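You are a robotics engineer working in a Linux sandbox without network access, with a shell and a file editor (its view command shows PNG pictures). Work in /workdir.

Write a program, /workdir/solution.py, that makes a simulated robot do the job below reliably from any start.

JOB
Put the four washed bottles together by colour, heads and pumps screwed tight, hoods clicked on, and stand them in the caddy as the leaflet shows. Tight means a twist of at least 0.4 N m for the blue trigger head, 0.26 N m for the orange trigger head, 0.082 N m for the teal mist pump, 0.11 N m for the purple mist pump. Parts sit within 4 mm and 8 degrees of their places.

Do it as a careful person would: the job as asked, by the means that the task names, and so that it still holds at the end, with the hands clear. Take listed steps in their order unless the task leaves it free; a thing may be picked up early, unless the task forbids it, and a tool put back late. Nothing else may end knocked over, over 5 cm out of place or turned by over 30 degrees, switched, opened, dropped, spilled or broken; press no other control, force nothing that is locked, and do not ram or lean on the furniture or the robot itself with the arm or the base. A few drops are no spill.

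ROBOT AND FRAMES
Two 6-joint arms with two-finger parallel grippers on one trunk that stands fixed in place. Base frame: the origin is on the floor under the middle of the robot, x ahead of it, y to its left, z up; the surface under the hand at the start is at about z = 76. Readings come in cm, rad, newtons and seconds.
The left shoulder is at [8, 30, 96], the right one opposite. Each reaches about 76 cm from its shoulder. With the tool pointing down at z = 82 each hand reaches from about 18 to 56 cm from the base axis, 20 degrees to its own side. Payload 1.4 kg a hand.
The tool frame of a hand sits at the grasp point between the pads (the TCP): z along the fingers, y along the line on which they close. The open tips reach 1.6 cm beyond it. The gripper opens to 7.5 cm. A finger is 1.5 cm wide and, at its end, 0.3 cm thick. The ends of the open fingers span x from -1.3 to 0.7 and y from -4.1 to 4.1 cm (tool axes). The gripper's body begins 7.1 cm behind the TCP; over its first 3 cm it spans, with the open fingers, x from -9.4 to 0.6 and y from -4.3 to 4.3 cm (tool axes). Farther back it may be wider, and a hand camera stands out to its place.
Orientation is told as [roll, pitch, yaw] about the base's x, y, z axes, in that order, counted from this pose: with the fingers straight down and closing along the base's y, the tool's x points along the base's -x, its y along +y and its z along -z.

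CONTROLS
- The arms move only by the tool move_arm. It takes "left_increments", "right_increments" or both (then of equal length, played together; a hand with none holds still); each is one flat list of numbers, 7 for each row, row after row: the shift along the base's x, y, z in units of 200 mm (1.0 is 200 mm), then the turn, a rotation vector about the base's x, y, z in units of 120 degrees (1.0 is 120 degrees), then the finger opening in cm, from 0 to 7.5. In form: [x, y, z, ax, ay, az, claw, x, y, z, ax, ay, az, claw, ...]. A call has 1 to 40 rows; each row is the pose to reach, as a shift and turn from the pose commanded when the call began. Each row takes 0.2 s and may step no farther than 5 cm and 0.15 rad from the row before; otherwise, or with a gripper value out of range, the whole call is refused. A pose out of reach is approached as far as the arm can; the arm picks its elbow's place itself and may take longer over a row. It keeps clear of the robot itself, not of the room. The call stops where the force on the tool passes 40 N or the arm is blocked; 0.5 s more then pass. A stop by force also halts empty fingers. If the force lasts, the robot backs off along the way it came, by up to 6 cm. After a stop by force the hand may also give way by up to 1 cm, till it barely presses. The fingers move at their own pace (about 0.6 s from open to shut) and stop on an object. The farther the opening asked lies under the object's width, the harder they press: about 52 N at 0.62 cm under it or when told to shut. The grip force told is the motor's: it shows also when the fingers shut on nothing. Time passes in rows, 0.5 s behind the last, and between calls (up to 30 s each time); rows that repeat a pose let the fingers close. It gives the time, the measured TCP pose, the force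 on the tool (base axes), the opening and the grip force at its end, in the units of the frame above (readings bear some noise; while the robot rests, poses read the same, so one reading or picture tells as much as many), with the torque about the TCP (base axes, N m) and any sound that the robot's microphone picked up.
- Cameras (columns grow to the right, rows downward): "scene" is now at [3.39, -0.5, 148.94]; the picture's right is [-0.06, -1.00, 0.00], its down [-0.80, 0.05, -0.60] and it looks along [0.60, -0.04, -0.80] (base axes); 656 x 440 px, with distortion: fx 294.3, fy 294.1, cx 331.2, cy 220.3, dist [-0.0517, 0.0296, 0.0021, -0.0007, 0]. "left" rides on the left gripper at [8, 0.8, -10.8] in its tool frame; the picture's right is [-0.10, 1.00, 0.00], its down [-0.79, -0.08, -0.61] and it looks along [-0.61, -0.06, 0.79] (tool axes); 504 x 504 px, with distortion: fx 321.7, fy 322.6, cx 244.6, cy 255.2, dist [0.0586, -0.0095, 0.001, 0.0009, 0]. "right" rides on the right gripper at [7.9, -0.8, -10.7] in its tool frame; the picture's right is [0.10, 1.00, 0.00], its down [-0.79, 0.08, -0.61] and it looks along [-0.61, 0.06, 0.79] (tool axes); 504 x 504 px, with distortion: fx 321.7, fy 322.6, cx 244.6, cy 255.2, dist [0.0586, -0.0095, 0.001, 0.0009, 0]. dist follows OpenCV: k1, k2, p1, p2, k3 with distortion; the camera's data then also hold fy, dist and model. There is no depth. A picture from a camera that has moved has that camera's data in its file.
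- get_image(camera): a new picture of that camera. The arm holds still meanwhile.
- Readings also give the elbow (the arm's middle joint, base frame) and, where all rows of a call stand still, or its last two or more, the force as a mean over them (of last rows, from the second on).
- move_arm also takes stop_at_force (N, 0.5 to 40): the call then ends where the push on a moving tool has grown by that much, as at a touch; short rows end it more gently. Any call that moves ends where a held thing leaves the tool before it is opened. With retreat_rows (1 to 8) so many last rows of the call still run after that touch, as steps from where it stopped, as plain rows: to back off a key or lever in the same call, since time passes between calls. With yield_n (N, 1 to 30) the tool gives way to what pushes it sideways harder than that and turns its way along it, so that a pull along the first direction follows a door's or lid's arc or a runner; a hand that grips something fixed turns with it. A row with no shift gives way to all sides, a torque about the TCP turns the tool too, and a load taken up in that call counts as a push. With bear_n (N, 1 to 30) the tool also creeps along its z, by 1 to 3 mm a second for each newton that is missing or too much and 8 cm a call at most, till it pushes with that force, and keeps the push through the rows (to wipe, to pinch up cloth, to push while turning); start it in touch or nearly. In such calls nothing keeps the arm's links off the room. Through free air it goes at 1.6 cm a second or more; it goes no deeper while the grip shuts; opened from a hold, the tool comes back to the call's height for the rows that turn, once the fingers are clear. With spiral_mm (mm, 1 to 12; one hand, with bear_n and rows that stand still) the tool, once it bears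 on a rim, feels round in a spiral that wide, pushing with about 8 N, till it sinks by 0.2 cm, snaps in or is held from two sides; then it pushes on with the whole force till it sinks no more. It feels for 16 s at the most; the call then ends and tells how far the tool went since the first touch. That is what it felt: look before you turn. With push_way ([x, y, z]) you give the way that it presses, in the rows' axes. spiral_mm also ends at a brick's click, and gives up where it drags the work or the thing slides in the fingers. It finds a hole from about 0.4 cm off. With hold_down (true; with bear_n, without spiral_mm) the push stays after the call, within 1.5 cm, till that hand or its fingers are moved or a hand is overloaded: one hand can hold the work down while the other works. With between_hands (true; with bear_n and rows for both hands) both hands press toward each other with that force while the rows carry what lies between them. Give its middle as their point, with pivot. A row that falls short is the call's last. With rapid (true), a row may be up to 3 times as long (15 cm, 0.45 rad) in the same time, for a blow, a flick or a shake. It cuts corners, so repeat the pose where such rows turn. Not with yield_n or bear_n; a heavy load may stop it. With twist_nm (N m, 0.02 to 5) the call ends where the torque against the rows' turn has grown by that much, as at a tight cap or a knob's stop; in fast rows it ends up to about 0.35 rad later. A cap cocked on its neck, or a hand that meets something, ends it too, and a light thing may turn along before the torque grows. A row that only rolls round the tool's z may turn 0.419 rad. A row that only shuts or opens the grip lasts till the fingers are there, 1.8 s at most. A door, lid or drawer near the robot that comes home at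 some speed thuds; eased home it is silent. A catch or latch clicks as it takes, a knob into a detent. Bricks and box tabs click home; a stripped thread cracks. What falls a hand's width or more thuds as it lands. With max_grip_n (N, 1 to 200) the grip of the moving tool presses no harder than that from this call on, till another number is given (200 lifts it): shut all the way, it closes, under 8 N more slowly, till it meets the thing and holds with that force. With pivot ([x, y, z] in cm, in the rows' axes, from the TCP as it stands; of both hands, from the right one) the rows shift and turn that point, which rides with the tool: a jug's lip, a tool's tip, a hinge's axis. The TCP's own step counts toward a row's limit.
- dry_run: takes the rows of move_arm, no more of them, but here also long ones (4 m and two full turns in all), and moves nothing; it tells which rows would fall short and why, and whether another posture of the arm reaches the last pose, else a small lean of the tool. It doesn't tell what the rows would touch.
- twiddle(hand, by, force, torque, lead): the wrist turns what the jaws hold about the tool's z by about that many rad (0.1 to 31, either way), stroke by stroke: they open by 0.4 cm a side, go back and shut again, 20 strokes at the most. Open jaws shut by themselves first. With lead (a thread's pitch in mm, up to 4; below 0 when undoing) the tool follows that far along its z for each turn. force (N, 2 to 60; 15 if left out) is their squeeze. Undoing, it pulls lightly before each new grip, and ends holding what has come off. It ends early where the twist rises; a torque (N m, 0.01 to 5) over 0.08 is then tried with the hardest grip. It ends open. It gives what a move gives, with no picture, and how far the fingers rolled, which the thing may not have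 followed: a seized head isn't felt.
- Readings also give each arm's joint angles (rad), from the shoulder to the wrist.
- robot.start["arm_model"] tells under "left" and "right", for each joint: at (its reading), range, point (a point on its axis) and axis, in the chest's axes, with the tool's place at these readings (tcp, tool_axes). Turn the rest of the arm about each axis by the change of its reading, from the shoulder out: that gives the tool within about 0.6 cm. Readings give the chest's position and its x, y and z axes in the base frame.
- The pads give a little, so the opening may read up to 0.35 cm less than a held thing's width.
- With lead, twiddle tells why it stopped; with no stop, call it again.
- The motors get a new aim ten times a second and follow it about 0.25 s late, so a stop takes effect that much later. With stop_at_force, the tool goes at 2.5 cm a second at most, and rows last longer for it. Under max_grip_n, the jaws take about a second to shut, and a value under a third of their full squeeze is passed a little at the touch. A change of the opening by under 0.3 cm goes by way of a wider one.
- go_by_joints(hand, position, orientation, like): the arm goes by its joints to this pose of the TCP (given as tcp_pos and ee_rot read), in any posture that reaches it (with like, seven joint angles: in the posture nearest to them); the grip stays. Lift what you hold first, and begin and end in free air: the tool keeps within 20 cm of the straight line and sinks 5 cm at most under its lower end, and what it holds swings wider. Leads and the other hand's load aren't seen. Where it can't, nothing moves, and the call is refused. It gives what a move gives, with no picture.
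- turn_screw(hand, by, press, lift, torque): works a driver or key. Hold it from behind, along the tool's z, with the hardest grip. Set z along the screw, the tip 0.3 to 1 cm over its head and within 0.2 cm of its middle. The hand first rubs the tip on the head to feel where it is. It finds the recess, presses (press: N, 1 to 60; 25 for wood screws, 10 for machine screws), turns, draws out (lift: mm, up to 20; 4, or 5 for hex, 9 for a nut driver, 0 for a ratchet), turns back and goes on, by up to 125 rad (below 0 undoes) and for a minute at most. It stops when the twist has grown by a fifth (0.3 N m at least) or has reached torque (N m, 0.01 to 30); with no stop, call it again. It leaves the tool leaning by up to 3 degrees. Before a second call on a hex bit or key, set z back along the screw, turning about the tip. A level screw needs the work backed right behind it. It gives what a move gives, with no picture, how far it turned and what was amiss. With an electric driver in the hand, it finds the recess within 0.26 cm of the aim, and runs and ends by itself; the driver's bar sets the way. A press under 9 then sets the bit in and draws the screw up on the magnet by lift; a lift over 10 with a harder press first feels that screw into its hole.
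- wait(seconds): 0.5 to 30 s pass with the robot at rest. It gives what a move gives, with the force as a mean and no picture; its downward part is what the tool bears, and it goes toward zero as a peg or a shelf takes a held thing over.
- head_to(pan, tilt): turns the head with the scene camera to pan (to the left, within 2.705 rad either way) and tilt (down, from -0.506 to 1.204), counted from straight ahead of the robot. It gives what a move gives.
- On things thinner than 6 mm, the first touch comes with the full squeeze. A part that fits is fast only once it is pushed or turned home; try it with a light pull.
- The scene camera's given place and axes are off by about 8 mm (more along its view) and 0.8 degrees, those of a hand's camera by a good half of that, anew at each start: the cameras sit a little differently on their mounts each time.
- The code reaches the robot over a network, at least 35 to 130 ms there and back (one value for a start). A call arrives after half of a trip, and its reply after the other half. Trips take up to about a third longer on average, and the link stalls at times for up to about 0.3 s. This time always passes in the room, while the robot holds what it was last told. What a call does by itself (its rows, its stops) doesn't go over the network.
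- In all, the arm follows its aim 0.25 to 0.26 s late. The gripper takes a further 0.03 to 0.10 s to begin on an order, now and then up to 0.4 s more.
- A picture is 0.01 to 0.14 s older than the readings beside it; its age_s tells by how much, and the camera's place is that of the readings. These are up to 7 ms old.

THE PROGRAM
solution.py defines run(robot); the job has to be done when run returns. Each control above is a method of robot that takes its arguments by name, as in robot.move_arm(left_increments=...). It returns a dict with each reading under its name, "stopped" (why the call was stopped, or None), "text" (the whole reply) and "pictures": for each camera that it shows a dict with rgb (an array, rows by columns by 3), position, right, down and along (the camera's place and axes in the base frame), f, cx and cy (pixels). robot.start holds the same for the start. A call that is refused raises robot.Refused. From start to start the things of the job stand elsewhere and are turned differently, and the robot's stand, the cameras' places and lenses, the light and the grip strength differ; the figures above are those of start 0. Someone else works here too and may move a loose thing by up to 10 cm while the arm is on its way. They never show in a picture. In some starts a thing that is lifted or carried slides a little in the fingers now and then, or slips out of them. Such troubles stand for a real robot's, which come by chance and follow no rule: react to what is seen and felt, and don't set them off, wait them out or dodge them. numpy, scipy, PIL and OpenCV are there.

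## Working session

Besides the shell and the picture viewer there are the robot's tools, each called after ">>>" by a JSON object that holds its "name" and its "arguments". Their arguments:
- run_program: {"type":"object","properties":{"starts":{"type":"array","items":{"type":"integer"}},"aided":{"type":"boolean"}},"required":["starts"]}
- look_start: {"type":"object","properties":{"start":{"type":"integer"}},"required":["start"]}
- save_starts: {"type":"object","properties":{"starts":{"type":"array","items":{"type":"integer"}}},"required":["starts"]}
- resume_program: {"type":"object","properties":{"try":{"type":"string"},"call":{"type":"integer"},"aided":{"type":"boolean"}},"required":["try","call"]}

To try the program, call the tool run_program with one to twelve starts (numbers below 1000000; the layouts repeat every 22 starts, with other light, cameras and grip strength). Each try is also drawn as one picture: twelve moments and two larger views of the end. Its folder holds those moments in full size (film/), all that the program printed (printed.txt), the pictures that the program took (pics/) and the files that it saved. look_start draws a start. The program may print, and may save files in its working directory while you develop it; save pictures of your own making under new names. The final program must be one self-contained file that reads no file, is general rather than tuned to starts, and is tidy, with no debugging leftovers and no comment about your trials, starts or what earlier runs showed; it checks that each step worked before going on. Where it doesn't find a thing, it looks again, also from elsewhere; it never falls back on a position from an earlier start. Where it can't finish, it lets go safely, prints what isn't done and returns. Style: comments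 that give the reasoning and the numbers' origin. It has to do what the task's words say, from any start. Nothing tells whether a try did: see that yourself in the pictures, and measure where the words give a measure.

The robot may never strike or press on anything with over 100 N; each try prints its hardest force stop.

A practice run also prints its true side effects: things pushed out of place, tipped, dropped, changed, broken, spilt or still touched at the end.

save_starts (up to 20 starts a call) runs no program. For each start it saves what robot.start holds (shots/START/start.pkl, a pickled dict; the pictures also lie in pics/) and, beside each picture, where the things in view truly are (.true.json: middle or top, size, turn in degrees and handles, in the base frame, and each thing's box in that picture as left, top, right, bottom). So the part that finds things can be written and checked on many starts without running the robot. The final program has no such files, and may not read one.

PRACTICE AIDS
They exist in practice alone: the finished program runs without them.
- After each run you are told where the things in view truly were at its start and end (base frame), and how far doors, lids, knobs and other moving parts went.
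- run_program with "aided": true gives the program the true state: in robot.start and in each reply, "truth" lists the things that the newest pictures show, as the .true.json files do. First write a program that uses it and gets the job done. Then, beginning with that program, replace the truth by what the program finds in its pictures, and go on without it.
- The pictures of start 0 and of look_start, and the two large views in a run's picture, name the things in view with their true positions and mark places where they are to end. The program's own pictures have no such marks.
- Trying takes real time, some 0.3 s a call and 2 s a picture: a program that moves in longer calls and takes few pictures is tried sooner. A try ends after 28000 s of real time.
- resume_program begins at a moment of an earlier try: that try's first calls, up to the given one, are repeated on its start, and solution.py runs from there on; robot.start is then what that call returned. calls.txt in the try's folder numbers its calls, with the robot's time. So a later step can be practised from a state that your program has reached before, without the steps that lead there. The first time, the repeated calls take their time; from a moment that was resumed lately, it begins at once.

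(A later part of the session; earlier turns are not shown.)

```bash
cd /workdir; cat src/j_screw.py src/k_job.py; cat dev/drv.py dev/lib.py dev/w1.py dev/w2.py dev/w5.py dev/fs.py
```

```text
# ---------------------------------------------------------------------------------------------
# Screwing. A bottle on the mat just spins along, and beside the upper hand there is no room for
# a second one down there. So one stroke on the mat starts the thread, and the rest is done in
# the air, with the other hand round the bottle.
# ---------------------------------------------------------------------------------------------

TIGHT = {'blue': 0.4, 'orange': 0.26, 'teal': 0.082, 'purple': 0.11}  # N m, from the job
AIR_STROKE = 2.4


def on_neck(closure, bottle):
    T = inv(bottle.pose) @ closure.pose
    return bottle.standing and norm(T[:2, 3]) < 0.5 and abs(T[2, 3] - LOOSE[closure.kinds[0]]) < 0.7 and T[2, 2] > 0.98


def insert(cell, closure, bottle):
    """Feeds a pump's or head's tube into the neck till the collar rests on it."""
    kind, (_, neck, lip) = closure.kinds[0], BODIES[bottle.colour]
    drop = lip + 0.6 + TUBE[kind] - LOOSE[kind]  # the tube's tip 0.6 over the lip
    arm, goal = fetch_for(cell, closure, bottle, LOOSE[kind], drop, twisting=2)
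    seat = inv(bottle.pose) @ goal
    T = bring(cell, arm, goal, drop, bottle, exactly=True)
    for height in (drop - 2.5, 1.4):
        creep(cell, arm, shifted(T, height * UP))
        sight(cell, arm, bottle)
        axis = inv(bottle.pose) @ closure.pose
        if norm(at(axis, (lip - axis[2, 3]) * UP)[:2]) > neck:
            raise Failed(f'the tube of the {closure} missed the neck')
        T = bottle.pose @ seat @ inv(arm.grip)
        cell.settle(arm, shifted(T, (height - 0.3) * UP), point=arm.grip[:3, 3])
    creep(cell, arm, shifted(T, 0.2 * UP))
    touch_down(cell, arm, 4)
    if not on_neck(closure, bottle):
        raise Failed(f'the {closure} does not sit on its neck')


def turn(cell, arm, by, speed=1.0, **options):
    """Turns what is held clockwise about its own axis."""
    angles = np.linspace(0, by, int(abs(by) / 0.05) + 2)[1:]
    return cell.follow(arm, arm.posture(arm.held.pose @ spin(2, -angles) @ inv(arm.grip)), speed, **options)


def turning_room(arm, thing, tool, obstacles):
    """How far back and how far on an arm can turn a standing thing with that grasp."""
    found = []
    for way in (-1, 1):
        q = arm.posture(thing.pose @ spin(2, -way * np.arange(1, 44) * 0.1) @ tool)
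        free = (leeway(q) > 0.1) & (clearance(arm, q, 3.0, obstacles) > 0.4)
        found.append(0.1 * np.argmin(np.r_[free, False]))
    return found


def twisting_pick(cell, thing, bottle):
    """A grasp from straight above that can turn a pump or head through the longest stroke."""
    # The collar sinks as it is screwed on, so the fingertips keep that much farther off the shoulder.
    others = FIXTURES + cell.loose(thing, bottle)
    obstacles, found = others + [(bottle.shape, shifted(bottle.pose, 0.6 * UP))] * (thing is not bottle), []
    for arm in cell.free_arms():
        grasps = Grasps(thing.shape, thing.pose, 3000, Goal(thing.pose, 3, from_above=True))
        grasps.keep(grasps.twists)
        for pick in find_picks(arm, thing.shape, thing.pose, 3, obstacles, grasps)[:12]:
            back, on = turning_room(arm, thing, pick.tool, others)
            found.append((pick.merit + 3 * min(back + on, MAT_STROKE) + 0.3 * on, pick))
    if not found:
        raise Failed(f'no hand reaches the {thing} from above')
    return max(found, key=lambda f: f[0])[1]


def start_thread(cell, closure, bottle):
    """Turns a pump or head that sits on its neck till the bottle hangs from it."""
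    arm, kind, obstacles = cell.holder(closure), closure.kinds[0], FIXTURES + cell.loose(closure, bottle)
    if arm and not (arm.pick.twists and sum(turning_room(arm, closure, inv(arm.grip), obstacles)) > 2.8):
        return let_go(cell, arm)
    if not arm:
        pick = twisting_pick(cell, closure, bottle)
        grasp(cell, closure, pick)
        arm = pick.arm
    park(cell, cell.other(arm))
    see_held(cell, arm, look(cell, arm))
    for force in (10, 14, 18):
        back, on = turning_room(arm, closure, inv(arm.grip), obstacles)
        back = min(back, max(MAT_STROKE - on, 0))
        arm.refuge = None
        turn(cell, arm, -back)
        touch_down(cell, arm, 5)
        turn(cell, arm, min(back + on, MAT_STROKE), bear_n=force, push_way=[0, 0, -1])
        down, standing = arm.pose, closure.pose @ pose(-LOOSE[kind] * UP)
        creep(cell, arm, shifted(down, 3 * UP))
        view, supports = cell.hand_view(arm), []
        see_held(cell, arm, view)
        for bottle.pose in (closure.pose @ pose(-STARTED[kind] * UP), standing):
            level(bottle)
            cover = without_spin(bottle, spread(0.15, 0.7))
            supports.append(Fit([view], [(bottle.shape, bottle.pose)], bottle.middle, cover, in_the_way(cell, bottle), 3).support)
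        cell.note('text', 'hanging, standing', supports)
        if supports[0] > max(supports[1], 0.7):
            bottle.kinds += (kind,)
            cell.things.remove(closure)
            arm.held, arm.grip = bottle, arm.grip @ pose(-STARTED[kind] * UP)
            return arm.locate()
        arm.refuge = shifted(down, (TUBE[kind] + 1.5) * UP)
        see_resting(cell, arm, bottle, view)
        creep(cell, arm, pose(bottle.pose[:3, 3] + (LOOSE[kind] + 0.3) * UP, closure.pose[:3, :3]) @ inv(arm.grip))
    raise Failed(f'the thread of the {closure} does not take')


def find_meeting(cell, arm):
    """A pose in the air for the held bottle, at the start of a stroke, and a Pick for the other
    hand, such that both hands have room all through the stroke. That hand comes a little from
    below, which it can when the bottle's bottom is swung toward it and away from the robot."""
    other, shape, count = cell.other(arm), arm.held.shape, 20000
    places = RNG.uniform([28, -15, 86], [48, 15, 98], (count, 3))
    tilts = RNG.normal([-30 * SIDE[arm.hand], -15, 0], [12, 10, 0], (count, 3)) * DEG
    T = unrolled(arm, arm.base @ pose(places, rot(tilts)), arm.grip)
    sweep = spin(2, np.linspace(AIR_STROKE, -AIR_STROKE, 7) / 2) @ inv(arm.grip)
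    ease = leeway(arm.posture(T[:, None] @ sweep[::2])).min(1)
    T, ease = T[np.argsort(-ease)[:count // 2]], -np.sort(-ease)[:count // 2]
    grasps = Grasps(shape, pose(99 * UP), 30000, handles=['body'])
    height, lean = grasps.tool[:, 2, 3], np.arccos(-grasps.tool[:, 2, 2])
    grasps.keep((height > 2.2) & (height < (3.3 if shape.round else 4.5)) & (lean > (95 if shape.round else 80) * DEG)
                & (grasps.merit > grasps.merit.max() - 0.2))
    i, k = RNG.integers(len(T), size=60000), RNG.integers(len(grasps.tool), size=60000)
    tools = T[i] @ grasps.tool[k]
    ease = np.minimum(ease[i], np.minimum(*(leeway(other.posture(backed(tools, back))) for back in (0, 7))))
    obstacles, best = FIXTURES + cell.loose(arm.held), (0.8, None)
    for j in np.argsort(-2 * np.minimum(ease, 0.35) - T[i, 2, 2] - RNG.uniform(0, 0.1, len(i)))[:300]:
        holding = other.posture(np.array([backed(tools[j], back) for back in (0, 3.5, 7)]))
        turning = arm.posture(T[i[j]] @ sweep)
        gap = min(clearance(other, holding, FULL_OPEN, obstacles + arm.shapes(turning[0])).min(),
                  clearance(arm, turning, arm.opening, obstacles + other.shapes(holding[0], FULL_OPEN)).min(),
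                  gaps(carry(T[i[j]], shape.skin(0.7)), obstacles, 2).min())
        best = (gap, j) if ease[j] > 0.1 and gap > best[0] else best
        if best[0] > 1.7:
            break
    if best[1] is None:
        raise Failed('no room for both hands at the bottle')
    pick = Pick(other, grasps, k[best[1]], 0, 0)
    pick.tool, pick.opening = spin(2, -AIR_STROKE / 2) @ pick.tool, FULL_OPEN
    return T[i[best[1]]] @ spin(2, AIR_STROKE / 2), pick


def tighten(cell, bottle):
    """Screws a started pump or head home while the other hand holds the bottle."""
    arm = cell.holder(bottle)
    if not (arm and arm.pick.twists):
        poses, _, stays = stations(cell, bottle)
        if not stays:
            stand(cell, bottle, poses[0])
        pick = twisting_pick(cell, bottle, bottle)
        take(cell, bottle, pick)
        arm = pick.arm
    other = cell.other(arm)
    start, pick = find_meeting(cell, arm)
    park(cell, other)
    cell.jaws(other, FULL_OPEN)
    travel(cell, arm, arm.posture(start @ inv(arm.grip)))
    see_held(cell, arm, cell.hand_view(arm))
    travel(cell, other, other.posture(backed(bottle.pose @ pick.tool, 6.5)))
    start, view = arm.pose, cell.hand_view(other)
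    doubt = spread(0.2, 1) + other.doubt(other.q, bottle.middle) + arm.doubt(arm.q, bottle.middle)
    if not refit(cell, bottle, [view], 2 * doubt, 4):
        raise Failed(f'the {other.hand} hand does not see the {bottle}')
    other.pick, other.refuge = pick, other.pose
    come_in(cell, other, bottle.pose @ pick.tool)
    screw_home(cell, arm, start, pick.width)
    bottle.tight = True
    arm.grip = arm.grip @ pose((STARTED[bottle.kinds[1]] - SEAT[bottle.kinds[1]]) * UP)
    retreat(cell, other)
    park(cell, other)


def screw_home(cell, arm, start, width):
    """The twist rises over the thread's last 30 degrees and then meets a hard stop. It is read to
    some 0.1 N m, so the aim lies well above what the job asks. The holding hand grips only so hard
    that it slips at a little more (at 0.47 times force times width), which spares the thread."""
    other = cell.other(arm)
    aim = 1.5 * TIGHT[arm.held.colour] + 0.2
    for _ in range(8):
        cell.jaws(other, 0, (aim + 0.25) / (0.47 * width / 100))
        if abs(other.opening - width + 0.1) > 0.4:
            raise Failed(f'the {other.hand} hand missed the {arm.held}')
        done, careful, reached = 0.0, 0, 0
        while done < AIR_STROKE - 0.1:
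            before = arm.pose
            if careful:
                stopped = turn(cell, arm, 0.05)
            else:
                stopped = turn(cell, arm, AIR_STROKE - done, 0.7, twist_nm=0.22)
            done += max(norm(rotvec(arm.pose[:3, :3] @ before[:3, :3].T)), 0.04)
            twist = (arm.torque - other.torque) @ arm.held.pose[:3, 2] / 2
            cell.note('text', f'twist {twist:.2f} done {done:.2f}')
            careful = 3 if stopped or twist > 0.2 else max(careful - 1, 0)
            reached = reached + 1 if twist > aim else 0
            if reached == 2:
                return
        cell.jaws(other, FULL_OPEN)
        turn(cell, arm, -norm(rotvec(arm.pose[:3, :3] @ start[:3, :3].T)))
        cell.settle(arm, start, 0.15, at(arm.grip, 3 * UP))
    raise Failed(f'the {arm.held} does not come tight')


# ---------------------------------------------------------------------------------------------
# The job
# ---------------------------------------------------------------------------------------------

def click_on(cell, hood, bottle):
    """Presses a hood over its pump till it is heard to snap, which takes 8 to 10 N. One that is
    held a little askew does not snap; let go, it rights itself under the shut fingertips."""
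    def snaps(*forces):
        for force in forces:
            if 'snap' not in cell.heard:
                touch_down(cell, arm, force)
        return 'snap' in cell.heard
    arm, goal = fetch_for(cell, hood, bottle, HOOD_SEAT, 2.5, from_above=True)
    T = bring(cell, arm, goal, 2.5, bottle)
    cell.heard = ''
    creep(cell, arm, shifted(T, 1.0 * UP))
    cell.settle(arm, shifted(T, 0.8 * UP))
    if not snaps(6, 12, 16):
        touch_down(cell, arm, 3)
        let_go(cell, arm)
        cell.jaws(arm, 0.6)
        top = pose(at(bottle.pose, (HOOD_SEAT + hood.shape.high[2] + FINGERTIP) * UP), T[:3, :3])
        cell.settle(arm, shifted(top, 1.2 * UP))
        snapped = snaps(6, 12, 16, 20)
        if not snapped:
            raise Failed(f'the {hood} does not click on')
    bottle.kinds += ('hood',)
    cell.things.remove(hood)
    if arm.held:
        arm.held = bottle
        let_go(cell, arm)
    else:
        retreat(cell, arm)


def place_in_caddy(bottle):
    """The leaflet shows both nozzles pointing to the left."""
    return pose([0, HOLES[bottle.colour][0], CADDY_FLOOR]) @ spin(2, np.pi / 2)


def stowed(bottle):
    """The job allows 4 mm and 8 degrees. A hole leaves its bottle only 1 mm of play, so one that
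    looks down in it is in its place; the nozzle's turn is seen to about 2 degrees."""
    T = inv(place_in_caddy(bottle)) @ bottle.pose
    return norm(T[:3, 3]) < 0.6 and T[2, 2] > np.cos(5 * DEG) and (bottle.round or T[0, 0] > np.cos(5 * DEG))


def stow(cell, bottle):
    T, depth = place_in_caddy(bottle), CADDY_TOP - CADDY_FLOOR
    arm, goal = fetch(cell, bottle, Goal(turned(T) if bottle.round else T, depth + 0.6))
    T = bring(cell, arm, goal, depth + 0.6, exactly=True)
    cell.line(arm, shifted(T, 0.3 * UP), stop_at_force=12)
    touch_down(cell, arm, 4)
    if bottle.pose[2, 3] > CADDY_FLOOR + depth / 3:  # caught on the hole's rim
        cell.move(arm, [[0] * 6] * 4, bear_n=10, push_way=[0, 0, -1], spiral_mm=4)
        cell.note('text', 'SPIRAL', bottle.pose[:3, 3])
        touch_down(cell, arm, 4)
    sight(cell, arm, None)
    if bottle.pose[2, 3] > CADDY_FLOOR + depth / 3:
        raise Failed(f'the {bottle} does not go into its hole')
    let_go(cell, arm)
    if not cell.other(arm).parked:
        see_resting(cell, cell.other(arm), bottle, look(cell, cell.other(arm)))
    if not stowed(bottle):
        raise Failed(f'the {bottle} does not stand right in the caddy')


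def next_step(cell, colour):
    """What is to be done next for one colour: a description, the function and its things."""
    bottle, closure, hood = (cell.part(colour, kind) for kind in ('body', CLOSURE[colour], 'hood'))
    for thing in filter(None, (bottle, closure, hood)):
        if thing.missing:
            return f'find the {thing}', give_up, thing
    if closure:
        return f'screw the {closure} on', start_thread if on_neck(closure, bottle) else insert, closure, bottle
    if not bottle.tight:
        return f'tighten the {colour} {CLOSURE[colour]}', tighten, bottle
    if hood:
        return f'click the {hood} on', click_on, hood, bottle
    if cell.holder(bottle) or not stowed(bottle):
        return f'stand the {bottle} in the caddy', stow, bottle


def give_up(_, thing):
    raise Failed(f'the {thing} is nowhere to be seen')


def get_ready(cell):
    """Raises the hands out of the head's view, and finds the furniture and the hand cameras' places."""
    for arm in cell.arms.values():
        cell.line(arm, shifted(arm.pose, max(0, 97.5 - arm.pose[2, 3]) * UP), 1)
        cell.follow(arm, densely([arm.q, PARKED]))
    for pan, tilt in ((None, None), (0, 0.9), (-0.3, 0.9), (0.3, 0.9), (0, 0.65)):
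        if pan is not None:
            cell.read(cell.robot.head_to(pan=pan, tilt=tilt))
        if cell.find_kit():
            break
    else:
        raise Failed('the caddy is nowhere to be seen')
    for arm in cell.arms.values():
        any(cell.find_fingers(arm) for _ in range(3))


def work(cell):
    """Takes the colours in the leaflet's order, pumps before heads. After three failures with one
< truncated lines 309-368 >
....npic=0; s.t0=None
    def keep(s,r):
        for o in r.get('truth') or []: s.truth[o['name']]=o
    def __getattr__(s,name):
        f=getattr(s.r,name)
        def call(**k):
            s.n+=1; r=f(**k); s.keep(r)
            if r.get('t') is not None:
                if s.t0 is None: s.t0=r['t']
                if r['t']-s.t0>CAP['t']: raise Stop('time cap')
            if name=='get_image': s.npic+=1; P(f' #{s.n} pic {k["camera"]}'); return r
            hs=[h for h in SIDE if h+'_increments' in k or k.get('hand')==h]
            o={a:b for a,b in k.items() if 'incr' not in a}
            ex=[l for l in r['text'].split('\n') if not l.startswith(('left_','right_','chest','head pan','t:','left joints','right joints'))]
            P(f" #{s.n} t{r.get('t')} {name if name!='move_arm' else ''}",*[f"{h[0]} n{len(k.get(h+'_increments',[]))//7} p{r[h+'_tcp_pos']} F{r[h+'_ft_force']} T{r[h+'_torque']} o{r[h+'_opening']}/{r[h+'_grip_force']}" for h in hs],o or '',ex or '', 'STOP '+r['stopped'] if r.get('stopped') else '')
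            return r
        return call
NF=[0,0,0]
START=int(os.getcwd().split('start')[-1]) if 'start' in os.getcwd() else 0
def note(self,what,*args):
    if what=='text':
        P('  ',*args)
        if args[0]=='STEP':
            NF[1]+=1; P(f'   cpu {time.process_time():.0f}'); checkpoint(self,f's{NF[1]}',reply={k:v for k,v in self.reply.items() if k!='pictures'})
            if NF[1]>CAP['steps'] or CAP['until'] and CAP['until'](self,args[1]): raise Stop('step cap')
        if args[0]=='FAILED':
            NF[2]+=1; checkpoint(self,f'f{NF[2]}',reply={k:v for k,v in self.reply.items() if k!='pictures'})
            if NF[2]>=CAP['fails']: raise Stop('failure cap')
        return
    if what=='pick': return P('   PICK',args[0],desc(args[1],args[0].pose),*args[2:])
    thing,views,fit=args
    NF[0]+=1; T=fit.move@thing.pose
    st=step_between(thing.pose,T,thing.middle); tr=''
    if self.robot.truth:
        try:
            o=self.robot.truth[NAMES[thing.kinds[0]](thing.colour)]; sh=model(thing.colour,thing.kinds[:1],False)
            tr=f"TRUE err{at(T,(sh.low+sh.high)/2)-at(inv(kit_true(START)),o['centre'])} tilt{o.get('tilt')}"
        except KeyError: pass
    P(f'  fit{NF[0]} {thing} n{fit.count} sup{fit.support:.2f} d{st[:3]} r{(st[3:]/DEG).round(1)} -> {T[:3,3]} ax{T[:3,2]}',tr)
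    ims=[]
    for v in views[:4]:
        uv,d=v.project(thing.middle[None]); w=float(np.clip(v.f/d[0]*(np.ptp(thing.shape.corners[:,2])+4),60,400)); sc=400/w
        try: im=overlay(v,[(thing.shape,T)],sc,(uv[0,0]-w/2,uv[0,1]-w/2,w,w),px=4)
        except Exception: continue
        if im.size: ims.append(label(im,f'{NF[0]} #{self.robot.n} {thing} {fit.support:.2f}'))
    os.makedirs('fits',exist_ok=True)
    try: grid(ims,len(ims),f'fits/{NF[0]:03d}.jpg')
    except Exception: pass
Cell.note=note
def checkpoint(cell,name,**extra):
    st={k:v for k,v in vars(cell).items() if k not in('robot','reply','views')}
    pickle.dump((cell.robot.n,st,extra),open(f'cp_{name}.pkl','wb')); P(f'CHECKPOINT {name} call {cell.robot.n}')
def restore(robot,run,name):
    n,st,extra=pickle.load(open(f'/workdir/runs/{run}/cp_{name}.pkl','rb'))
    robot.n=n; cell=Cell(robot); vars(cell).update(st); cell.read(robot.start if 'left_opening' in robot.start else extra['reply']); return cell,extra
def main(work):
    def run(robot):
        global LOG
        LOG=open('log.txt','w'); t=time.process_time()
        try: work(Logged(robot))
        except Stop as e: P('STOPPED',e); print('dev stop:',e)
        except Exception: P(traceback.format_exc()); print(traceback.format_exc()[-600:])
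        import resource; P('cpu',time.process_time()-t,'MB',resource.getrusage(resource.RUSAGE_SELF).ru_maxrss//1024)
    return run
def from_truth(cell):
    tr=cell.robot.truth; c=tr['purple mist pump']['centre']; K=pose([round((c[0]+4-44.5)/5)*5+44.5,round((c[1]+27)/5)*5,0]); cell.K=K
    for c in CLOSURE:
        for k in ('body',CLOSURE[c])+(('hood',) if CLOSURE[c]=='pump' else ()):
            t=Thing(c,k); o=tr[NAMES[k](c)]; cell.things.append(t)
            if o.get('tilt',9)<2: t.pose=upright_pose(o,k,K)
def tru(cell,*things):
    for c,k in things:
        o=cell.robot.truth[NAMES[k](c)]; P('   TRUE',c,k,at(inv(cell.K),o['centre']),'yaw',o['yaw'],'tilt',o['tilt'],o['foot_top_z'])
# loads src/*.py into one namespace (as the final file will be)
import os
os.environ.setdefault('OPENBLAS_NUM_THREADS','1')
import glob,pickle,time,sys
for _f in sorted(glob.glob('/workdir/src/*.py')): exec(compile(open(_f).read(),_f,'exec'),globals())
from logs import load,grid,label
np.set_printoptions(precision=2,suppress=True,linewidth=170)
def overlay(v,parts,sc=1,crop=None,blockers=(),col=(0,255,0),px=3,im=None,gain=True):
    if im is None:
        g=min(2.2,200/np.percentile(v.rgb,97)) if gain else 1
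        im=cv2.resize(np.clip(v.rgb[...,::-1]*max(g,1),0,255).astype(np.uint8),None,fx=sc,fy=sc,interpolation=cv2.INTER_CUBIC)
    if parts:
        t=Trace(v,parts,np.zeros(3),list(blockers),px)
        for u in t.uv: cv2.circle(im,tuple(np.round(((u+.5)*sc-.5)*4).astype(int)),2 if sc<2 else 4,col,-1,cv2.LINE_AA,2)
    if crop is not None:
        x,y,w,h=[int(c*sc) for c in crop]; im=cv2.copyMakeBorder(im,2000,2000,2000,2000,0)[2000+y:2000+y+h,2000+x:2000+x+w].copy()
    return im
KITXY={}
for s in range(22):
    import json
    for c in ('scene','left','right'):
        for o in json.load(open(f'/workdir/shots/{s}/pics/000_{c}.true.json'))['things']:
            KITXY.setdefault(s,{})[o['name']]=o
TRUE=KITXY
def kit_true(s):
    c=TRUE[s%22]['purple mist pump']['centre']; return pose([round((c[0]+4-44.5)/5)*5+44.5,round((c[1]+27)/5)*5,0])
def ortho(v,K,origin,du,dv,w,h,res=10):
    u,t=np.meshgrid(np.arange(int(w*res))/res,np.arange(int(h*res))/res)
    P=np.array(origin)+u[...,None]*np.array(du)+t[...,None]*np.array(dv)
    uv,_=v.project(carry(K,P.reshape(-1,3)))
    return cv2.remap(v.rgb,uv.reshape(u.shape+(2,)).astype(np.float32),None,cv2.INTER_CUBIC)
def toolpose(s,h): return pose(s[h+'_tcp_pos'],Rotation.from_euler('xyz',s[h+'_ee_rot']).as_matrix())@TOOL_DOWN
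def thing_pose(o):
    return pose(o['centre'])@spin(2,o['yaw']*DEG)
def regviews(name,s,pick=lambda l:True):
    L=load(name); out,mounts=pickle.load(open(f'/workdir/runs/{name}/reg.pkl','rb')); K=kit_true(s); R=[]
    for i,l in enumerate(L):
        if i not in out or not pick(l): continue
        v=View(l['pic'],out[i][0]); v.i,v.log,v.tool,v.name=i,l,out[i][1],name
        if l['cam']!='scene':
            I=inv(mounts[l['cam']]); v.robot=[(x,A,.15) for x,A in fingers(I,l['state'][l['cam']+'_opening'])]+[(PALM,I,.3),(Shape([Solid(box((-9,1),(-12,12),(-9,-6.3)))]),I,0)]
        v.truth={o['name']:{**o,'centre':at(inv(K),o['centre'])} for o in list(TRUE[s%22].values())+list(l.get('truth') or []) if 'centre' in o}
        R.append(v)
    return R
NAMES={'body':lambda c:f"{c} {'sprayer' if c in('blue','orange') else 'mister'} body",'head':lambda c:f'{c} trigger head','pump':lambda c:f'{c} mist pump','hood':lambda c:f'{c} spray hood'}
def upright_pose(o,kind,K):
    c=at(inv(K),o['centre']); z=o['foot_top_z'][0]
    if kind in('body','hood'): return pose([c[0],c[1],ground(c) if z<76.8 else z])
    if kind=='pump': return pose([c[0],c[1],o['foot_top_z'][1]-3.2])
    T=pose([c[0],c[1],o['foot_top_z'][1]-5.3])@spin(2,np.pi+o['yaw']*DEG); return T@pose([-.6,0,0])
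class FakeRobot:
    def __init__(s,start): s.start=pickle.load(open(f'/workdir/shots/{start}/start.pkl','rb'))
def fake_cell(s):
    cell=Cell(FakeRobot(s)); K=kit_true(s); cell.arms={h:Arm(h,inv(K)) for h in SIDE}; cell.read(cell.reply)
    for a in cell.arms.values(): a.q=PARKED.copy(); a.locate()
    for t in cell.things:
        o=TRUE[s%22][NAMES[t.kinds[0]](t.colour)]
        if o.get('tilt',9)<2: t.pose=upright_pose(o,t.kinds[0],K)
    return cell
def getthing(cell,c,k): return [t for t in cell.things if t.colour==c and t.kinds[0]==k][0]
def desc(p,T):
    if p is None: return None
    f=lambda A:f"tilt{np.degrees(np.arccos(-A[2,2])):.0f} az{np.degrees(np.arctan2(A[1,2],A[0,2])):.0f} p{A[:3,3].round(1)} lw{leeway(p.arm.posture(A)):.2f}"
    return f"{p.arm.hand} {p.what} m{p.merit:.1f} op+{p.opening-p.width:.1f} z{p.tool[2,3]:.1f} | {f(T@p.tool)}"+(f" -> {f(p.goal@p.tool)}" if p.goal is not None else '')
def load_survey(run):
    views,truth=pickle.load(open(f'/workdir/runs/{run}/views.pkl','rb'))
    for v in views: v.tones=v.tones.astype(np.float32); v.rgb=v.rgb.astype(np.float32)
    return views,truth
def truth_err(th,T,s,truth=None):
    o=(truth or TRUE[s%22])[NAMES[th.kinds[0]](th.colour)]; K=kit_true(s); sh=model(th.colour,th.kinds[:1],False)
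    c=at(T,(sh.low+sh.high)/2)-at(inv(K),o['centre']); return norm(c),np.degrees(np.arccos(np.clip(T[2,2],-1,1)))-o.get('tilt',0)
from lib import *
def cp(s,name='surveyed',run=None):
    run=run or glob.glob(f'/workdir/runs/02[012]_start{s}')[0].split('/')[-1]
    n,st,extra=pickle.load(open(f'/workdir/runs/{run}/cp_{name}.pkl','rb'))
    cell=Cell(FakeRobot(s%22)); vars(cell).update(st); cell.read(extra['reply']); return cell,run
def agree(cell,view,thing,T):
    towards=at(inv(T),view.pose[:3,3])-thing.shape.centre
    points,white,_=(t[np.argmax(SIDES@towards)] for t in looks(thing.shape))
    points=carry(T,points[~white]); n=len(points)
    points=points[view.shows(points,[(s,A,.3) for s,A in FURNITURE+cell.loose(thing)+[(TRAY,TRAY_POSE)]])]
    return len(points)/n,len(points),lookup(view.paint(thing.colour),view.project(points)[0]).mean() if len(points) else 0
if __name__=='__main__':
  R=[];att=[]
  for s in range(22):
    if s==15: continue
    cell,run=cp(s); views,_=load_survey(run)
    for t in cell.things:
        if t.pose[2,2]<.9: att.append(f"{s}:{t.colour[0]}{t.kinds[0][:2]} t{np.degrees(np.arccos(t.pose[2,2])):.0f} r{np.degrees(np.arctan2(t.pose[2,1],-t.pose[2,0])):.0f} p{t.pose[:3,3].round(1)}")
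        for k,v in enumerate(views):
            sh,n,a=agree(cell,v,t,t.pose); u=RNG.uniform(0,7)
            if n>=8 and sh>.4:
                b=agree(cell,v,t,shifted(t.pose,3*np.array([np.cos(u),np.sin(u),0])))
                R.append((a,b[2],s,k,str(t),n,norm(v.pose[:3,3]-t.middle)))
  R.sort(); print(len(R)); [print(np.round(r[:2],2),*r[2:6],round(r[6])) for r in R[:14]]
  print(np.percentile([r[0] for r in R],[1,5,25,50]),np.percentile([r[1] for r in R],[25,50,75,90]))
  print('\n'.join(att))
from w5 import *
def sim_move(cell,th,goal):
    for k in range(4):
        t=time.time(); p,direct=find_route(cell,th,goal)
        if p is None: print('   FAIL',th,th.pose[:3,3],f'{time.time()-t:.1f}s'); return False
        if VERB or not direct or p.merit<8: print('  ',th,'' if direct else 'STOP',desc(p,th.pose),f'{time.time()-t:.1f}s')
        th.pose=p.goal
        if direct: return True
    print('   LOOP',th)
VERB='-v' in sys.argv
def job(s):
    cell=fix(cp(s)[0]); print('start',s)
    for c,k in CLOSURE.items():
        b,cl=cell.part(c,'body'),cell.part(c,k)
        T,m,stays=stations(cell,b)
        if not len(T): print('   no station',c); continue
        if VERB: print('  st',stays,len(T),m.max().round(1),T[:,:2,3].min(0),T[:,:2,3].max(0))
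        if not stays and not sim_move(cell,b,Goal(turned(T,8),3,np.repeat(m,8))): b.pose=T[0]
        if not sim_move(cell,cl,Goal(turned(b.pose@pose([0,0,LOOSE[k]]),48),TUBE[k]+1.75,twisting=2)): cl.pose=b.pose@pose([0,0,LOOSE[k]])
        b.pose=cl.pose@pose([0,0,-LOOSE[k]]); b.kinds+=(k,); b.tight=True; cell.things.remove(cl)
        if k=='pump':
            h=cell.part(c,'hood')
            sim_move(cell,h,Goal(turned(b.pose@pose([0,0,HOOD_SEAT])),2.8,from_above=True))
            b.kinds+=('hood',); cell.things.remove(h)
        G=pose([0,HOLES[c][0],CADDY_FLOOR])@spin(2,np.pi/2)
        sim_move(cell,b,Goal(turned(G) if b.round else G,4.1))
if __name__=='__main__':
    for s in sys.argv[1:]:
        if s[0]!='-': job(int(s))
# offline: free every thing that has no route
from w1 import *
import lib
def fix(cell):
    for t in cell.things: t.missing=False
    for a in cell.arms.values(): a.pick=a.refuge=None; a.q=PARKED.copy(); a.locate()
    cell.wary=False; cell.heard=''
    return cell
class Done(Exception): pass
T0=[0]
def fake_draw(cell,thing,pick,way):
    print('   DRAW',desc(pick,thing.pose),'way',[(T[:3,3]-(thing.pose@pick.tool)[:3,3]).round(1).tolist()+[round(np.degrees(norm(rotvec(T[:3,:3]@(thing.pose@pick.tool)[:3,:3].T))))] for T in way],f'{time.time()-T0[0]:.0f}s'); raise Done
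def fake_push(cell,thing,arm,T,stroke,out):
    d=out@inv(thing.pose)
    print('   PUSH',arm.hand,'tip',at(T,[0,0,1.4]).round(1),'z',T[:3,2],'stroke',stroke[:2].round(1),'->',at(out,thing.shape.centre).round(1),f'turn{np.degrees(np.arctan2(d[1,0],d[0,0])):.0f}',f'{time.time()-T0[0]:.0f}s')
    thing.pose=out
lib.draw_out,lib.push=fake_draw,fake_push
def finish(cell,c):
    b=cell.part(c,'body')
    for t in [t for t in cell.things if t.colour==c and t is not b]: b.kinds+=t.kinds; cell.things.remove(t)
    b.tight=True; b.pose=place_in_caddy(b)
def upto(s,colour):
    cell=fix(cp(int(s))[0])
    for c in CLOSURE:
        if c[0]==colour[0]: return cell
        finish(cell,c)
def free(cell,t,s):
    for k in range(7):
        T0[0]=time.time()
        lift=lift_needed(cell,t,t.pose)
        if lift and find_transfer(cell,t,lift,stopovers(cell,t)):
            if k: print('   free')
            break
        if not k: print(s,t,t.middle.round(1),t.pose[:3,2],flush=True)
        try: work_free(cell,t)
        except Done: break
        except Failed as e: print('   FAILED',e,f'{time.time()-T0[0]:.0f}s'); break
if __name__=='__main__':
  for a in sys.argv[1:]:
    s,*cs=a.split(':')
    for c in CLOSURE:
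        if cs and c[0] not in cs[0]: continue
        cell=upto(s,c)
        for t in cell.things:
            if t.colour==c and not t.standing: free(cell,t,s)
# condensed log: steps, picks, failures and doubtful fits
import sys,re,glob
import numpy as np
def errs(l):
    m=re.search(r'TRUE err\[([^\]]*)\]',l); return np.array(m.group(1).split(),float) if m else np.zeros(3)
run=sys.argv[1]; a=int(sys.argv[2]) if len(sys.argv)>2 else 0; b=int(sys.argv[3]) if len(sys.argv)>3 else 99999; n=0; last=''
for l in open(f'/workdir/runs/{run}/log.txt'):
    m=re.match(r' #(\d+)',l)
    if m: n=int(m.group(1))
    if not a<=n<=b: continue
    l=l.rstrip(); out=None
    if re.match(r'  fit\d',l):
        sup=float(re.search(r'sup([\d.]+)',l).group(1))
        if sup<.8 or np.linalg.norm(errs(l)[:2])>.45: out=re.sub(r' +',' ',re.sub(r' r\[.*?\]','',l))
    elif m:
        if 'STOP' in l and 'torque grew' not in l: out='STOP '+l.split('STOP')[1][:90]
        elif 'heard' in l: out=re.search(r"heard[^']*",l).group(0)
    elif not re.match(r'   (cpu|twist)|CHECK',l) and ' search ' not in l: out=re.sub(r' +',' ',l)
    if out and out!=last: print(n,out[:170]); last=out
```

```bash
cd /workdir; sed -n 95,160p src/k_job.py; sed -n 1,14p dev/drv.py; cat dev/probe.py
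```

```text
    for pan, tilt in ((None, None), (0, 0.9), (-0.3, 0.9), (0.3, 0.9), (0, 0.65)):
        if pan is not None:
            cell.read(cell.robot.head_to(pan=pan, tilt=tilt))
        if cell.find_kit():
            break
    else:
        raise Failed('the caddy is nowhere to be seen')
    for arm in cell.arms.values():
        any(cell.find_fingers(arm) for _ in range(3))


def work(cell):
    """Takes the colours in the leaflet's order, pumps before heads. After three failures with one
    it goes on to the others and comes back, since one thing may lie in another's way."""
    failures, in_a_row, checked = dict.fromkeys(CLOSURE, 0), 0, False
    while True:
        left = [colour for colour in CLOSURE if failures[colour] < 12 and next_step(cell, colour)]
        if checked and not left:
            return
        colour = min(left, key=lambda c: failures[c] // 3, default=None)
        try:
            for arm in cell.arms.values():
                retreat(cell, arm) if in_a_row else None
                if arm.held and (arm.held.colour != colour or in_a_row > 1):
                    set_aside(cell, arm)
            if colour:
                find_missing(cell)
                what, step, *things = next_step(cell, colour) or (None, None)
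                cell.note('text', 'STEP', what)
                step and step(cell, *things)
            else:
                look_over(cell)
            in_a_row, checked = 0, not colour
        except Failed as reason:
            print(f'{reason}; trying again')
            cell.note('text', 'FAILED', reason)
            in_a_row += 1
            for c in [colour] if colour else failures:
                failures[c] += 1
            checked = in_a_row > 40


def look_over(cell):
    """A last look at the caddy, with the hands clear afterwards."""
    view = look_at(cell, cell.free_arms(), area((-3, 3), (-13, 13)) + 6 * UP, 30)
    for bottle in cell.things if view else ():
        if not bottle.missing and stowed(bottle):
            level(bottle)
            bottle.missing = not refit(cell, bottle, [view], resting(bottle, 0.15, 3), least=0.55)
    park(cell, *cell.arms.values())


def run(robot):
    cell = Cell(robot)
    try:
        get_ready(cell)
        survey(cell, cell.things, overview(cell))
        work(cell)
    except Failed as reason:
        print(reason)
    undone = [step[0] for step in (next_step(cell, colour) for colour in CLOSURE) if step]
    print('Not done: ' + ', '.join(undone) if undone else 'All four bottles stand finished in the caddy.')
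# development driver: logging, overlays, checkpoints
import lib
from lib import *
import traceback,contextlib
LOG=None
CAP=dict(t=1100,fails=7,steps=999,until=None)
class Stop(BaseException): pass
def P(*a):
    print(*a,file=LOG,flush=True)
class Logged:
    def __init__(s,robot,n=0): s.r=robot; s.start=robot.start; s.Refused=robot.Refused; s.n=n; s.truth={}; s.keep(robot.start); s.npic=0; s.t0=None
    def keep(s,r):
        for o in r.get('truth') or []: s.truth[o['name']]=o
    def __getattr__(s,name):
from drv import *
import drv
def probing(robot,part):
    cell=Cell(robot); get_ready(cell); survey(cell,cell.things,overview(cell))
    arm,other=cell.arms['right'],cell.arms['left']; R=[]
    if part==0:
        V=[]
        for op in (0,4.5):
            park(cell,other); travel(cell,arm,arm.posture(pose([-9,-14,95])@spin(2,.3)@TOOL_DOWN)); cell.jaws(arm,op); cell.hand_view(arm); vs=[]
            for k in range(4):
                v=look_at(cell,[other],carry(arm.pose,box((-9,1),(-4,4),(-9,0))),22,vs,[],arm.shapes())
                if v: vs.append(v); V.append((v.rgb.astype(np.uint8),v.pose,v.f,v.centre,arm.pose,arm.opening))
        pickle.dump(V,open('handviews.pkl','wb'))
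    park(cell,other)
    n=unit([1,1,0]); corner=np.array([4.42,-35.88,86.6])
    if part==0: jobs=[(0,'y',s,z) for s in (0,-1.5,-4.4,-7,-8.8) for z in (-3.5,-5,-6,-6.7,-7.5,-8.1)]
    else: jobs=[(0,'x',s,z) for s in (0,2,3.5) for z in (-3.5,-5,-6,-6.7,-7.5,-8.1)]+[(o,'y',s,z) for o,s in ((4.5,-1.5),(7.5,-1.5),(7.5,-4.4)) for z in (-3.5,-5,-6,-6.7,-7.5,-8.1)]
    last=None
    for op,side,s,z in jobs:
        if side=='y' and s<-2.94-(-z-1.42)*.83+.6 and z>-6.5: continue
        Rz=(spin(2,-45*DEG if side=='y' else 45*DEG)@TOOL_DOWN)
        local=np.array([s,0,z]) if side=='y' else np.array([0,s,z])
        T0=pose(corner,Rz[:3,:3])@pose(-local)
        ds=np.arange(12,0,-.1); gs=clearance(arm,arm.posture(shifted(T0,-ds[:,None]*n)),op,[(HEAD_RACK,HOME)]+[]) 
        pts,_=hand_points('right',shifted(T0,-ds[:,None]*n),op); gs=gaps(pts,[(HEAD_RACK,HOME)],2,False).min(1)
        d0=ds[np.argmax(gs<1.0)]; T=shifted(T0,-d0*n)
        try:
            if last!=(op,side,s):
                if last: cell.line(arm,shifted(arm.pose,-3*n+2*UP))
                cell.jaws(arm,op); travel(cell,arm,arm.posture(shifted(T,-2*n+1*UP))); cell.hand_view(arm)
            last=(op,side,s)
            cell.line(arm,shifted(T,-.8*n)); cell.hand_view(arm); cell.line(arm,T); cell.settle(arm,T)
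            cell.move(arm,[[0]*6]*4,bear_n=3,push_way=list(n))
            pts,_=hand_points('right',arm.pose,arm.opening); g=gaps(pts,[(HEAD_RACK,HOME)],3,False).min()
            c=at(inv(arm.pose),corner); P('PROBE',op,side,s,z,'corner in tool',c,f'model gap {g:.2f}','F',arm.force); R.append((op,side,s,z,arm.pose,arm.opening))
            cell.line(arm,T); 
            cell.line(arm,shifted(T,-(2.5 if z>-7 else 1)*n))
        except Failed as e: P('PROBE failed',e)
        pickle.dump(R,open('probes.pkl','wb'))
```

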